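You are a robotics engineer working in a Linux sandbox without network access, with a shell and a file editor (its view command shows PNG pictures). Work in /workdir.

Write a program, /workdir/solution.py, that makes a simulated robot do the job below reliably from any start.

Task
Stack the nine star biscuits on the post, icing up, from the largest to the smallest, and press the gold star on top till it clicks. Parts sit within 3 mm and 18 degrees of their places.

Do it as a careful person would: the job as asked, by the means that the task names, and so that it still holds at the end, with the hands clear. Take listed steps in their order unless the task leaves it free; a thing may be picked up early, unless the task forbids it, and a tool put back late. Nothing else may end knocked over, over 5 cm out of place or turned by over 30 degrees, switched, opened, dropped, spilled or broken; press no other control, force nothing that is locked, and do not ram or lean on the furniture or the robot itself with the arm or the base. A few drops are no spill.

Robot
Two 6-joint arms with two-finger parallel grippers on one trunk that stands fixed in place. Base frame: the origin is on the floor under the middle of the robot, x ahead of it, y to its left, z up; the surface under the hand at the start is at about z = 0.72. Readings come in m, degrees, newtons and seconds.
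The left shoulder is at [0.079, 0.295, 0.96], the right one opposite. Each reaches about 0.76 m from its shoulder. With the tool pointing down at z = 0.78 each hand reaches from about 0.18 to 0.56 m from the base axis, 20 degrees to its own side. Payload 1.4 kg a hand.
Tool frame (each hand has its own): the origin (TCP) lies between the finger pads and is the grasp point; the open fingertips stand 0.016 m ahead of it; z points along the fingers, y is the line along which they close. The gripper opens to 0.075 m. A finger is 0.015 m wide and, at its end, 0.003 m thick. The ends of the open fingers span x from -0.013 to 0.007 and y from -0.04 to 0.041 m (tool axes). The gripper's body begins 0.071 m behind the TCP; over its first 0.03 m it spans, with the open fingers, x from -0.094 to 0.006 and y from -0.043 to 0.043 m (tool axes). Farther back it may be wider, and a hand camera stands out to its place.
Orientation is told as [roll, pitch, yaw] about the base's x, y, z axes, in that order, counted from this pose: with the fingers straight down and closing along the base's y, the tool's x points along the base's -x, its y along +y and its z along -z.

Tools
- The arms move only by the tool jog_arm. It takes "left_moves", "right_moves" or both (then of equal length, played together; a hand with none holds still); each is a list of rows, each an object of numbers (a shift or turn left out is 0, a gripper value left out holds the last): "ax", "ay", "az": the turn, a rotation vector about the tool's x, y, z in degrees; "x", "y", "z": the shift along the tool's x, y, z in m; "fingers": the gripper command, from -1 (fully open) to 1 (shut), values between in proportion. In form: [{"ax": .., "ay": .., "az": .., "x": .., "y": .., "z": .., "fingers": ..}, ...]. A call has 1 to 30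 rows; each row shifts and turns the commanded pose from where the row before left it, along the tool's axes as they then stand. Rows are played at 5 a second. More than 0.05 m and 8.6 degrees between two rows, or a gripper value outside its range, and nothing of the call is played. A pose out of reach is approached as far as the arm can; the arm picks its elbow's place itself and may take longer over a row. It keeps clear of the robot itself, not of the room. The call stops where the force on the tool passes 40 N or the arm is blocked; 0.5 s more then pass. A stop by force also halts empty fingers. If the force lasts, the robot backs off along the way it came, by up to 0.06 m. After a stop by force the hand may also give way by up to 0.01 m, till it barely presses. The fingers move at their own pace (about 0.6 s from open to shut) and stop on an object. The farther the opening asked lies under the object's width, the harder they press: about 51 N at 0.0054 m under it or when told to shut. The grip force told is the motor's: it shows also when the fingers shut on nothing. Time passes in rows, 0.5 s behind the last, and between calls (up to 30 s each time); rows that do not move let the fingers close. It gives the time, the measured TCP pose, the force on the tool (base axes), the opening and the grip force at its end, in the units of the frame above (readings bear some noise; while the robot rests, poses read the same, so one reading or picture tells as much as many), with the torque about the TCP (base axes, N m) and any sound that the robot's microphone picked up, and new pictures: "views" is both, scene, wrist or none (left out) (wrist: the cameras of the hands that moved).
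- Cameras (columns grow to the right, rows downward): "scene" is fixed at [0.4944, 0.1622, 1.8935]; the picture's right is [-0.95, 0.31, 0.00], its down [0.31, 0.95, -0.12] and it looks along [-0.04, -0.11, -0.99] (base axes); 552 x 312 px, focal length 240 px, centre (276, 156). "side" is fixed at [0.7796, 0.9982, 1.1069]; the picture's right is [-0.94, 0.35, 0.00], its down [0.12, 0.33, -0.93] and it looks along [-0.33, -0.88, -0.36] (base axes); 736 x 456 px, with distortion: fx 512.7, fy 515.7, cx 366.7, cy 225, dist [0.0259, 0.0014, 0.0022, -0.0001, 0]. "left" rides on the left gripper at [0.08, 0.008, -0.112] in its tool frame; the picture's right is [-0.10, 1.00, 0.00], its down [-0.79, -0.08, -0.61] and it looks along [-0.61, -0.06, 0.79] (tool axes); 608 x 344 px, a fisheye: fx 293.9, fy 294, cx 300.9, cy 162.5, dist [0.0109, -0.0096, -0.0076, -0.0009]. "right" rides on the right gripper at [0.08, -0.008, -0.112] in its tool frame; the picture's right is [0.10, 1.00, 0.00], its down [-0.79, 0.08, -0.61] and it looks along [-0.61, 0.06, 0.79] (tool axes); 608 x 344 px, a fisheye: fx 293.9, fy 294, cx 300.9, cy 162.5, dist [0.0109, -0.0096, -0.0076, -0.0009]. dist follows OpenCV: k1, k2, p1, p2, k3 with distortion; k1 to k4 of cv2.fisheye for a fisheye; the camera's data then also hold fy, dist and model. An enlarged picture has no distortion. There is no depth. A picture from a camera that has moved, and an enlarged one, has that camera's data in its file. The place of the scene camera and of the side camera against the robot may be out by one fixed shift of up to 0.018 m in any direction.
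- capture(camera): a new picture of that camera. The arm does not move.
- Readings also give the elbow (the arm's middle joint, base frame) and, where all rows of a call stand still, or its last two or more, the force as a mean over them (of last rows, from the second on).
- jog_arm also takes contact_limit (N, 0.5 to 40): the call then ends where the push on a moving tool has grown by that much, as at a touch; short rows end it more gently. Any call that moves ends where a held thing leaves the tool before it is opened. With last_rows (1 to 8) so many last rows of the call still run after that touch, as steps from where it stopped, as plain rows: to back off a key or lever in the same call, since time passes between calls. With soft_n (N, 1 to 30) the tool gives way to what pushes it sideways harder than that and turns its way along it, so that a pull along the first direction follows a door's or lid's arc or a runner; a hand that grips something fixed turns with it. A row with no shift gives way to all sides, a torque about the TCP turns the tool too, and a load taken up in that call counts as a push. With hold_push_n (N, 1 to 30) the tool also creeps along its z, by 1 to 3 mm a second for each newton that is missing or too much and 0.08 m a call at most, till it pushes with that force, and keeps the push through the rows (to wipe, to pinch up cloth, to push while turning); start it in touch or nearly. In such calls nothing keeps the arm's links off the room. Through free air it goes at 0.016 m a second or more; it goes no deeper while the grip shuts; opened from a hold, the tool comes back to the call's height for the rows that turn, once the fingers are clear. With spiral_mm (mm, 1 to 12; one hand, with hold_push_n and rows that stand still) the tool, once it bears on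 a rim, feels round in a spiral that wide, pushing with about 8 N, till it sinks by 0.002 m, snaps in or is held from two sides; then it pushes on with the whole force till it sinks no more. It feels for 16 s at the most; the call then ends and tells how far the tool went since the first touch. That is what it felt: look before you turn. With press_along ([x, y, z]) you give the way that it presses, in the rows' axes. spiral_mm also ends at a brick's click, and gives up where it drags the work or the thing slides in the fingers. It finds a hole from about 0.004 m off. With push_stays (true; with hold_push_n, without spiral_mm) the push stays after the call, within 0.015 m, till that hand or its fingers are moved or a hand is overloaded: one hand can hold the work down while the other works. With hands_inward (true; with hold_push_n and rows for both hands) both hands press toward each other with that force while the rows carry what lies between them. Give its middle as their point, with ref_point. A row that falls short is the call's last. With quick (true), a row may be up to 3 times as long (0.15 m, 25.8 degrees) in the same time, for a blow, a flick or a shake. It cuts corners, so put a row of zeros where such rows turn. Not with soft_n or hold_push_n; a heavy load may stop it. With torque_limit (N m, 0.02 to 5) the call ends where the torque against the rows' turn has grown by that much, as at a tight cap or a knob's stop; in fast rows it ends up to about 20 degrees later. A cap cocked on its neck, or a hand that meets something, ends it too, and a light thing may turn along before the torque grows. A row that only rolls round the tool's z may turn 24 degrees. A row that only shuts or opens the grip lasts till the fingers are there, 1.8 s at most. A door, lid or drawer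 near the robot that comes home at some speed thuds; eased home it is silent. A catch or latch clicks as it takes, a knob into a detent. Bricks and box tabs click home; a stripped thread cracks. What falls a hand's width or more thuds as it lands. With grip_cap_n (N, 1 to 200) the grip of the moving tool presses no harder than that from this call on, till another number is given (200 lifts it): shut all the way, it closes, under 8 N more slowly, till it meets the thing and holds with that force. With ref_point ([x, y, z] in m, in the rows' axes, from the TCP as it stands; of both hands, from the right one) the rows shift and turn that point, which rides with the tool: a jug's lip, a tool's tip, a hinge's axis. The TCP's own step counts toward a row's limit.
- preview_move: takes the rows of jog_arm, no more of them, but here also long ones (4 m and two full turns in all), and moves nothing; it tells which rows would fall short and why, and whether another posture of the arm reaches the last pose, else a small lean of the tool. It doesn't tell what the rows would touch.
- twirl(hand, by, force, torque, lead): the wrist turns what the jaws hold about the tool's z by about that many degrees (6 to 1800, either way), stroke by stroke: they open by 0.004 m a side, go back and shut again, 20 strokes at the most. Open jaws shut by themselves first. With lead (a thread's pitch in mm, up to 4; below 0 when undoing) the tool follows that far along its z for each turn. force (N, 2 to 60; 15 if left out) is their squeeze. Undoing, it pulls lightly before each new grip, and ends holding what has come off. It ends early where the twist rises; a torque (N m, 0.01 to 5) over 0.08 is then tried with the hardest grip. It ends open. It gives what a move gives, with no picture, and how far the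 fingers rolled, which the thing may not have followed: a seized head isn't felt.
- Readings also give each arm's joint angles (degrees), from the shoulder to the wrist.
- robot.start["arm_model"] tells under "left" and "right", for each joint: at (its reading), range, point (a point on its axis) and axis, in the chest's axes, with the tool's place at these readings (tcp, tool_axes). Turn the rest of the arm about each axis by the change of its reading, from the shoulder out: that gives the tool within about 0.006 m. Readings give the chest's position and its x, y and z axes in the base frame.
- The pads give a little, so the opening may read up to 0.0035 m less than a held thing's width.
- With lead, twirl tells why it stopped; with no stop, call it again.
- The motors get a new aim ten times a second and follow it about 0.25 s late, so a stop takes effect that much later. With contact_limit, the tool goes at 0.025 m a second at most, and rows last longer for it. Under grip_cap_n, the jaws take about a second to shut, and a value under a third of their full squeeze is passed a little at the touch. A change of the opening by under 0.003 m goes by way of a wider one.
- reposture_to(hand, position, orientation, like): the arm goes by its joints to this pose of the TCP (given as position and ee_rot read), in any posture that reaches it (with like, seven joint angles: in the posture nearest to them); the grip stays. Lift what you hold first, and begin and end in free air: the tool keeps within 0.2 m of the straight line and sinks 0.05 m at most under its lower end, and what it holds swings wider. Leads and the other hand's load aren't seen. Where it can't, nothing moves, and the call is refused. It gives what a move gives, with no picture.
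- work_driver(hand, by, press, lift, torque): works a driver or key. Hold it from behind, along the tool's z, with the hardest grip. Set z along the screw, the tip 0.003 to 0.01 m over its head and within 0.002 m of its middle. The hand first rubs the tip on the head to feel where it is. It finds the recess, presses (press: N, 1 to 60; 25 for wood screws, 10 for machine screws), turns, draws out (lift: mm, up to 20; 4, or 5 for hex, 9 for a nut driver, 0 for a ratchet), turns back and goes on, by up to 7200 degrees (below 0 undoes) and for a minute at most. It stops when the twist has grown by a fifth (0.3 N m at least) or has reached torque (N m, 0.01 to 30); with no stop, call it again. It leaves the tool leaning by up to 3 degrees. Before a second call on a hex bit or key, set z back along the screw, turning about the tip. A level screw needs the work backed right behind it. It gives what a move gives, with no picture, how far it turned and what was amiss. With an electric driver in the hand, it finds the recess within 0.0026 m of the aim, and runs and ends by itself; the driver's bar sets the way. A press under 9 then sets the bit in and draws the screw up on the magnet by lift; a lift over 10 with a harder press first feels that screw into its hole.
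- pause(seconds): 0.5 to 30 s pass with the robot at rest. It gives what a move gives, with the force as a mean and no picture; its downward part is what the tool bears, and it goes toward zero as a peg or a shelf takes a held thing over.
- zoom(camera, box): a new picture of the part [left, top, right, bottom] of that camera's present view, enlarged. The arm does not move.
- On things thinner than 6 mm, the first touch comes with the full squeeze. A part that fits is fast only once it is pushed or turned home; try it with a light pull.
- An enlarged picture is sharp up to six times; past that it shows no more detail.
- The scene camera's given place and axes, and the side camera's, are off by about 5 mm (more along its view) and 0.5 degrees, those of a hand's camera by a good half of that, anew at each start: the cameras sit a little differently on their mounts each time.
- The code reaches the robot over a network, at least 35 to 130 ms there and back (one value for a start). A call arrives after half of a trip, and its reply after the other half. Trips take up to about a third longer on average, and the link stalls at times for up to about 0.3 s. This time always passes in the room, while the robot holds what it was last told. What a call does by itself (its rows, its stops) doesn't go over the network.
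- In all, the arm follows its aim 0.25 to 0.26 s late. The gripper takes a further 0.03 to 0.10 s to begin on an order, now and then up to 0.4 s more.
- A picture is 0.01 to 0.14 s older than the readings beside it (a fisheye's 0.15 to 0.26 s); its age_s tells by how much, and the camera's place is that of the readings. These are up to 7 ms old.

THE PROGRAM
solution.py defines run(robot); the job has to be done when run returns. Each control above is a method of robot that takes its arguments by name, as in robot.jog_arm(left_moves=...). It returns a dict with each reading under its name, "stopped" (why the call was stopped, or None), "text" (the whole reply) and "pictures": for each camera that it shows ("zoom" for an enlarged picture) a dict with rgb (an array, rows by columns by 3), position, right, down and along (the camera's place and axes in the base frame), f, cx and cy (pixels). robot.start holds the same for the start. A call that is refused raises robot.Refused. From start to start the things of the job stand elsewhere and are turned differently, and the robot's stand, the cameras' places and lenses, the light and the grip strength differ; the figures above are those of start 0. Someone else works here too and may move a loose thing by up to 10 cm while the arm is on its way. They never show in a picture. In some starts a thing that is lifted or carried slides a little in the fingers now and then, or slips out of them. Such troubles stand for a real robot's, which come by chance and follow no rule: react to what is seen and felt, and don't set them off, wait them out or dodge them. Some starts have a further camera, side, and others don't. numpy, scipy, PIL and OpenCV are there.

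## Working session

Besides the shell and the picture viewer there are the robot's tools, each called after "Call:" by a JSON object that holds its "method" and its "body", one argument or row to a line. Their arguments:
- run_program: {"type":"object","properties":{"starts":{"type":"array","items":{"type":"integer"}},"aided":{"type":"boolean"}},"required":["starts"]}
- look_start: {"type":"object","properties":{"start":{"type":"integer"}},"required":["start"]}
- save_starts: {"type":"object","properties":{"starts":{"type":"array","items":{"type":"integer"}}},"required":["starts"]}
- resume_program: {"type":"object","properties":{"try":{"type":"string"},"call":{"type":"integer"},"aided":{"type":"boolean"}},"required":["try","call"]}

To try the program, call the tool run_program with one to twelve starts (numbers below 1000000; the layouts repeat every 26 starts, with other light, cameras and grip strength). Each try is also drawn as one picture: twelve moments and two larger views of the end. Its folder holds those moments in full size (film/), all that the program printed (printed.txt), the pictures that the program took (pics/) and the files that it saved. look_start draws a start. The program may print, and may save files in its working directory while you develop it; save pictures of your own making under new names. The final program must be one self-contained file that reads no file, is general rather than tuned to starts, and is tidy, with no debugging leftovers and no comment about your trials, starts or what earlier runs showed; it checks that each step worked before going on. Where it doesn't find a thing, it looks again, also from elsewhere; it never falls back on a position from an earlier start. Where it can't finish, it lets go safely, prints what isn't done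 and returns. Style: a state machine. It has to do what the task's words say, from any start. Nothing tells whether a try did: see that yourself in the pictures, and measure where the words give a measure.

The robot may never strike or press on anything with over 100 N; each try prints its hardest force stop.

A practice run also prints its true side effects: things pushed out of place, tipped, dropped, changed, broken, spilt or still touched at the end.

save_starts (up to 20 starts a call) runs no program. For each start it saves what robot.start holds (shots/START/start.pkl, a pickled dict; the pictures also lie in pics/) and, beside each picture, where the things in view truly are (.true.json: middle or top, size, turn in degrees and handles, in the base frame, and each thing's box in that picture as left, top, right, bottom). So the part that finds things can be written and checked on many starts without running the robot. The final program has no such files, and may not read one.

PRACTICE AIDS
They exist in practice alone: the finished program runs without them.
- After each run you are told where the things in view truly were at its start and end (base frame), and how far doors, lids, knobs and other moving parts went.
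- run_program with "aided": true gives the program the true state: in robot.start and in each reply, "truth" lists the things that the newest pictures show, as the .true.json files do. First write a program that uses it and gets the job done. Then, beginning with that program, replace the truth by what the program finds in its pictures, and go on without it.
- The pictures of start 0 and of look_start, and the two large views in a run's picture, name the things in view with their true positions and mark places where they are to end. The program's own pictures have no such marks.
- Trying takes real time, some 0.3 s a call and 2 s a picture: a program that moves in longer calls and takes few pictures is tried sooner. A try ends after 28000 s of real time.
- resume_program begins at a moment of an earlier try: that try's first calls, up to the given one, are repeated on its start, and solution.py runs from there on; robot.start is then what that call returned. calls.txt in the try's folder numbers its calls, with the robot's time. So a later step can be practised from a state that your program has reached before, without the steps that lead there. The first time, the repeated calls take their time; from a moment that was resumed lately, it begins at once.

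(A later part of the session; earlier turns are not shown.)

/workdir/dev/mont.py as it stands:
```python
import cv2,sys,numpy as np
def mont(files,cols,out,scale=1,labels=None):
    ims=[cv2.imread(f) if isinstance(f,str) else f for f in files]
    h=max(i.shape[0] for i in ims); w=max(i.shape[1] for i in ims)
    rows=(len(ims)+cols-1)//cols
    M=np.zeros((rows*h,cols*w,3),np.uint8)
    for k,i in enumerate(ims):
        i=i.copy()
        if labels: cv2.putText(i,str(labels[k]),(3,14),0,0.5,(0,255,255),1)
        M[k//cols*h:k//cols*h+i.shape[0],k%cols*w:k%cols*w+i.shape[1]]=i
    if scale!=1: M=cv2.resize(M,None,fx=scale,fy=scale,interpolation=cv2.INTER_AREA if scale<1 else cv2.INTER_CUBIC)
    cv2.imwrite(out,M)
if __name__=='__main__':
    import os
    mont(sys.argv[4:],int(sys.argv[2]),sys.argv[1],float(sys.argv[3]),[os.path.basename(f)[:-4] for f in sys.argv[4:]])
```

```bash
cd /workdir; head -165 runs/019_start18/printed.txt | cut -c1-170
```

```text
0s prepare k=0 left az=0 lean=0.0 open=74.9 calls=0
   calibrate left True [-2.4  0.9  8. ]
   calibrate right True [-1.6 -2.6  2.6]
15s survey k=0 left az=0 lean=0.0 open=74.9 calls=6
   stand [477.8  32.5 720. ] ranks [np.float64(0.44), np.float64(1.42), np.float64(2.52), np.float64(3.48), np.float64(4.6), np.float64(5.74), np.float64(6.48), np.float6
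15s inspect k=0 None az=0 lean=0.0 open=0.0 calls=8
   [0] stand [0.89, 0.84] 250 [-6.7 -7.8  9.4] [-0.2 -3.2 -0. ]
   [1] yaw [0.86] 347 30.81655998513007
27s approach k=0 right az=42 lean=42 open=74.9 calls=12
   [2] biscuit [0.97] 349 [14.4  8.3  9.2] [-0.  -2.4 -0.1]
35s pick k=0 right az=42 lean=42 open=0.0 calls=15
   [3] biscuit [0.97] 333 [-0.3  2.5  1. ] [ 0.2 -0.1  0.1]
50s carry k=0 right az=42 lean=42 open=6.3 calls=24
   [4] biscuit [0.87] 190 [ 0.4  0.6 -0.2] [ 0.   0.5 -0.5]
   [5] stand [0.88, 0.91] 215 [-2.6 13.   5.1] [ 1.7  0.6 -0. ]
55s thread k=0 right az=31 lean=42 open=6.6 calls=26
   [6] biscuit [0.87] 191 [-0.2 -0.1 -0. ] [0.1 0.1 0.1]
   [7] pin [0.99] 161 [ 1.6 -0.4  1.4] [-0.1 -0.1 -0.6]
   [8] biscuit [0.89] 195 [ 0.  -0.  -0.1] [-0.  -0.   0.2]
   threaded: post lateral vs hole 1.2 [0.8] hole-stand [-0.3 -0.1  4.6] tilt 0.2 held-tip [-3.2  0.3 -2.1]
65s check k=0 right az=31 lean=42 open=2.1 calls=35
   [9] stand [0.84, 0.87] 304 [-0.6  2.3 -2. ] [-0.  -0.2 -2.4]
73s approach k=1 left az=30 lean=42 open=74.9 calls=38
   [10] biscuit [0.97] 350 [14.4 -0.8  8. ] [2.6 1.4 0.5]
78s pick k=1 left az=31 lean=42 open=0.0 calls=41
   [11] biscuit [0.97] 346 [ 0.1 -1.3  0.1] [ 0.1 -0.   0. ]
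94s carry k=1 left az=31 lean=42 open=6.6 calls=52
   [12] biscuit [0.82] 183 [ 0.5 -0.6 -0.3] [0.  0.5 0.3]
   [13] stand [0.84, 0.64] 301 [  4.8 -15.8   6.2] [-3.2 -1.1  1.1]
98s thread k=1 left az=-32 lean=42 open=6.6 calls=54
   [14] biscuit [0.78] 175 [-0.3  0.2 -0. ] [ 0.1 -0.  -0.2]
   [15] pin [0.88] 152 [-0.9 -3.   2. ] [-0.   0.2  1.6]
   [16] biscuit [0.83] 187 [ 0.1 -0.1 -0.1] [ 0.  -0.1 -0.1]
   threaded: post lateral vs hole -1.7 [0.8] hole-stand [ 0.5 -0.1  6.4] tilt 0.2 held-tip [-3.2 -0.2 -2. ]
108s check k=1 left az=-32 lean=42 open=2.1 calls=62
   [17] stand [0.85, 0.85] 306 [ 0.1  2.6 -0.6] [-0.1  0.3  3.3]
110s approach k=2 left az=-28 lean=42 open=2.1 calls=64
   [18] biscuit [0.98] 351 [15.  -2.4  6.4] [2.1 0.  0.4]
115s pick k=2 left az=-27 lean=42 open=0.0 calls=67
   [19] biscuit [0.97] 338 [-0.6 -2.7  0.8] [-0.2 -0.1 -0.2]
129s carry k=2 left az=-27 lean=42 open=6.6 calls=76
   [20] biscuit [0.81] 174 [ 0.7 -0.8 -0.3] [ 0.2  0.1 -0. ]
   [21] stand [0.86, 0.56] 309 [ 0.  -3.   1.9] [-2.  -0.1  0. ]
133s thread k=2 left az=-27 lean=42 open=6.6 calls=78
   [22] biscuit [0.79] 173 [-0.3  0.2  0. ] [ 0.1  0.  -0.1]
   [23] pin [0.91] 163 [-0.2 -0.6  0.7] [ 0.3  0.1 -1. ]
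   [24] biscuit [0.83] 182 [-0.1  0.  -0. ] [ 0.1 -0.1 -0.2]
   threaded: post lateral vs hole -2.7 [0.7] hole-stand [0.1 0.7 5. ] tilt 0.5 held-tip [-3.3 -0.3 -2. ]
142s check k=2 left az=-27 lean=42 open=2.1 calls=86
   [25] stand [0.81, 0.83] 291 [ 0.3  0.6 -0.9] [ 0.3 -0.1 -4.2]
150s approach k=3 right az=-28 lean=42 open=2.1 calls=89
   [26] biscuit [0.96] 347 [11.7  5.7  8.2] [-2.  -0.3 -0.4]
156s pick k=3 right az=-29 lean=42 open=0.0 calls=92
   [27] biscuit [0.98] 351 [-0.3  0.8  0.6] [ 0.  -0.1 -0. ]
   settle left [0.8 0.4 1.2]
171s carry k=3 right az=-29 lean=42 open=6.6 calls=102
   [28] biscuit [0.88] 188 [ 1.3  1.  -0.5] [-0.3  0.3  0. ]
   [29] stand [0.79, 0.75] 286 [-2.3 17.7  1.2] [ 2.1  0.4 -1.3]
176s thread k=3 right az=29 lean=42 open=6.6 calls=104
   [30] biscuit [0.89] 197 [-0.5 -0.3  0.1] [-0.1 -0.   0.1]
   [31] pin [1.0] 191 [ 1.4 -1.8  1.3] [-0.   0.3  2.5]
   [32] biscuit [0.9] 197 [ 0.1  0.1 -0.1] [-0.1 -0.1  0.3]
   threaded: post lateral vs hole 0.5 [0.8] hole-stand [0.2 0.5 4.6] tilt 0.2 held-tip [-3.7  0.3 -1.4]
188s check k=3 right az=29 lean=42 open=2.1 calls=115
   [33] stand [0.8, 0.86] 289 [-2.3  1.6 -0.4] [0.1 0.2 5.8]
190s approach k=4 right az=-54 lean=42 open=2.1 calls=117
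   [34] biscuit [0.98] 351 [10.  -3.3  4.8] [-3.4 -0.2  0.3]
196s approach k=4 right az=6 lean=42 open=0.0 calls=120
   [35] biscuit [0.98] 352 [-0.5 -0.1 -1.1] [-0.4  0.5  0.3]
201s pick k=4 right az=7 lean=42 open=0.0 calls=122
   [36] biscuit [0.97] 335 [0.7 1.9 0.4] [ 0.1 -0.   0.2]
216s carry k=4 right az=7 lean=42 open=6.6 calls=131
   [37] biscuit [0.82] 166 [ 1.4  1.5 -0.5] [0.2 0.6 0.2]
   [38] stand [0.81, 0.72] 290 [1.2 3.3 2.6] [ 3.4 -0.2 -0.1]
221s thread k=4 right az=33 lean=42 open=6.6 calls=133
   [39] biscuit [0.81] 172 [-0.6 -0.5  0.1] [-0.2  0.1 -0. ]
   [40] pin [0.94] 193 [ 1.4 -1.1  1.2] [-0.1  0.1 -4.8]
   [41] biscuit [0.83] 177 [ 0.2  0.1 -0.1] [-0.1 -0.1  0.1]
   threaded: post lateral vs hole 0.2 [0.8] hole-stand [ 0.  -0.2  5.9] tilt 0.3 held-tip [-3.8  0.3 -1.3]
230s check k=4 right az=33 lean=42 open=2.1 calls=141
   [42] stand [0.81, 0.81] 290 [-1.6  1.  -0.3] [-0.1  0.2 -6. ]
232s approach k=5 right az=96 lean=42 open=2.1 calls=143
   [43] biscuit [0.99] 355 [12.  12.9  9.8] [ 1.1  0.7 -0.1]
237s pick k=5 right az=96 lean=42 open=0.0 calls=146
   [44] biscuit [0.99] 348 [-0.9  0.8  0.8] [0.  0.1 0. ]
251s carry k=5 right az=96 lean=42 open=6.6 calls=155
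   [45] biscuit [0.79] 159 [ 1.4  1.1 -0.6] [-0.4  1.2 -1.5]
   [46] stand [0.79, 0.72] 284 [ 2.5 -2.8 -0.4] [-0.7 -1.  -0.1]
256s thread k=5 right az=27 lean=42 open=6.6 calls=157
   [47] biscuit [0.77] 163 [-0.5 -0.4  0.1] [0.1 0.1 0. ]
   [48] pin [0.95] 187 [0.3 0.6 0.9] [-0.4 -0.   1.1]
   settle left [0.3 0.9 2.7]
   [49] biscuit [0.78] 167 [ 0.1  0.1 -0.2] [0.3 0.3 0.4]
   threaded: post lateral vs hole 1.8 [0.7] hole-stand [-0.5 -0.4  4.8] tilt 0.4 held-tip [-3.5  0.2 -1.2]
269s check k=5 right az=27 lean=42 open=2.1 calls=169
   [50] stand [0.83, 0.79] 300 [-2.7  1.4 -0.2] [-0.7 -0.2  1.4]
277s approach k=6 left az=-3 lean=42 open=2.1 calls=172
   [51] biscuit [0.99] 357 [15.3 -2.4  6.7] [2.6 0.6 1. ]
283s pick k=6 left az=-2 lean=42 open=0.0 calls=175
   settle left [ 2.1 -0.2  3.4]
   [52] biscuit [0.99] 342 [-0.2 -0.9  0.2] [-0.2 -0.2  0. ]
296s carry k=6 left az=-2 lean=42 open=6.3 calls=183
   [53] biscuit [0.77] 145 [ 1.9 -1.8 -0.6] [ 0.1  0.2 -0.7]
   [54] stand [0.84, 0.7] 301 [  4.3 -18.8   0.9] [-2.4 -0.1  1.1]
301s thread k=6 left az=-32 lean=42 open=6.3 calls=185
   [55] biscuit [0.78] 158 [-1.   0.7  0.2] [ 0.1  0.1 -0. ]
   [56] pin [0.86] 183 [-1.7 -2.2  0.4] [0.1 0.1 2.9]
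   [57] biscuit [0.79] 159 [-0.1 -0.  -0. ] [-0.  -0.2 -0.3]
   threaded: post lateral vs hole 0.9 [0.7] hole-stand [-0.6 -0.6  4.8] tilt 0.0 held-tip [-3.8 -0.5 -1.5]
310s check k=6 left az=-32 lean=42 open=2.1 calls=194
   [58] stand [0.8, 0.68] 288 [0.4 0.8 0.2] [-0.1 -0.2  0.3]
318s approach k=7 right az=64 lean=42 open=2.1 calls=197
   [59] biscuit [1.0] 360 [11.6  9.5  3.7] [-0.6 -0.3 -0.3]
327s pick k=7 right az=63 lean=42 open=0.0 calls=201
   [60] biscuit [1.0] 360 [-1.1  2.2  0.8] [ 0.1 -0.   0. ]
341s carry k=7 right az=63 lean=42 open=6.3 calls=210
   [61] biscuit [0.86] 138 [ 1.5  1.5 -0.4] [0.2 0.3 1.9]
   [62] stand [0.83, 0.61] 298 [-2.  18.1  0.3] [ 0.7  0.1 -1.2]
345s thread k=7 right az=30 lean=42 open=6.3 calls=212
   [63] biscuit [0.78] 157 [-0.4 -0.4  0. ] [-0.2 -0.  -0.4]
   [64] pin [0.72] 140 [-0.1  0.5  1.3] [0.2 0.4 1.1]
   [65] biscuit [0.82] 167 [ 0.1  0.1 -0.1] [-0.1  0.   0.2]
   threaded: post lateral vs hole -2.2 [0.6] hole-stand [-0.1  0.8  4.7] tilt 0.3 held-tip [-4.   0.4 -1.2]
353s check k=7 right az=30 lean=42 open=2.1 calls=220
   [66] stand [0.83, 0.68] 298 [-0.7  0.3 -0.8] [0.2 0.6 2.1]
choose: biscuit 9 is not in sight
355s survey k=8 right az=30 lean=42 open=2.1 calls=222
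   stand [467.5  39.8 728.2] ranks [] bare [(773, 0.73, [0.29, -0.13]), (235, 0.31, [0.47, 0.21])]
361s inspect k=8 None az=30 lean=42 open=0.0 calls=225
   [67] stand [0.83, 0.62] 300 [  2.4 -16.   -3. ] [ 0.8 -0.6  0.7]
choose: biscuit 9 is not in sight
367s survey k=8 left az=30 lean=42 open=2.1 calls=227
   stand [469.2  22.8 725.3] ranks [] bare [(785, 0.71, [0.29, -0.13])]
373s inspect k=8 None az=30 lean=42 open=0.0 calls=230
   [68] stand [0.83, 0.59] 299 [-0.3 -1.2 -0.3] [-0.1  0.2 -0.1]
choose: biscuit 9 is not in sight
379s survey k=8 left az=30 lean=42 open=2.1 calls=232
   stand [469.1  21.7 725. ] ranks [] bare [(773, 0.73, [0.29, -0.13]), (253, 0.25, [0.47, 0.21])]
385s inspect k=8 None az=30 lean=42 open=0.0 calls=235
   [69] stand [0.84, 0.56] 301 [0.2 0.3 0.3] [-0.2 -0.   0. ]
choose: biscuit 9 is not in sight
391s survey k=8 left az=30 lean=42 open=2.1 calls=237
   stand [469.3  22.2 725.3] ranks [] bare [(785, 0.73, [0.29, -0.13])]
397s inspect k=8 None az=30 lean=42 open=0.0 calls=240
   [70] stand [0.83, 0.59] 300 [ 0.3  0.1 -0.2] [ 0. -0.  0.]
choose: biscuit 9 is not in sight
403s survey k=8 left az=30 lean=42 open=2.1 calls=242
   stand [469.5  22.3 725. ] ranks [] bare [(773, 0.73, [0.29, -0.13])]
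409s inspect k=8 None az=30 lean=42 open=0.0 calls=245
   [71] stand [0.83, 0.59] 300 [-0.2 -0.7  0.5] [-0.1 -0.1 -0.1]
choose: biscuit 9 is not in sight
415s survey k=8 left az=30 lean=42 open=2.1 calls=247
   stand [469.2  21.7 725.4] ranks [] bare [(773, 0.72, [0.29, -0.13]), (154, 0.35, [0.47, 0.21])]
421s inspect k=8 None az=30 lean=42 open=0.0 calls=250
   [72] stand [0.83, 0.62] 300 [ 0.1  0.4 -0.2] [0.  0.2 0.1]
choose: biscuit 9 is not in sight
427s survey k=8 left az=30 lean=42 open=2.1 calls=252
   stand [469.5  22.1 725.3] ranks [] bare [(785, 0.72, [0.29, -0.13])]
433s inspect k=8 None az=30 lean=42 open=0.0 calls=255
   [73] stand [0.83, 0.61] 300 [ 0.   0.1 -0.3] [-0.1 -0.1 -0. ]
choose: biscuit 9 is not in sight
439s survey k=8 left az=30 lean=42 open=2.1 calls=257
   stand [469.3  22.3 724.9] ranks [] bare [(773, 0.72, [0.29, -0.13])]
445s inspect k=8 None az=30 lean=42 open=0.0 calls=260
   [74] stand [0.83, 0.59] 300 [0.1 0.2 0.4] [ 0.1  0.1 -0. ]
```

```bash
cd /workdir/runs/019_start18; ls pics | grep png | head -12 | tr '\n' ' '; python3 ../../dev/mont.py ../../dev/m.png 4 0.62 ov_005.jpg ov_007.jpg ov_008.jpg ov_009.jpg ov_021.jpg ov_023.jpg ov_024.jpg ov_025.jpg ov_062.jpg ov_064.jpg ov_065.jpg $(ls pics/*zoom.png | sed -n 3p)
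```

```text
000_left.png 000_right.png 000_scene.png 000_side.png 002_zoom.png 006_zoom.png 009_zoom.png 010_zoom.png 013_zoom.png 014_zoom.png 020_zoom.png 023_zoom.png 
```

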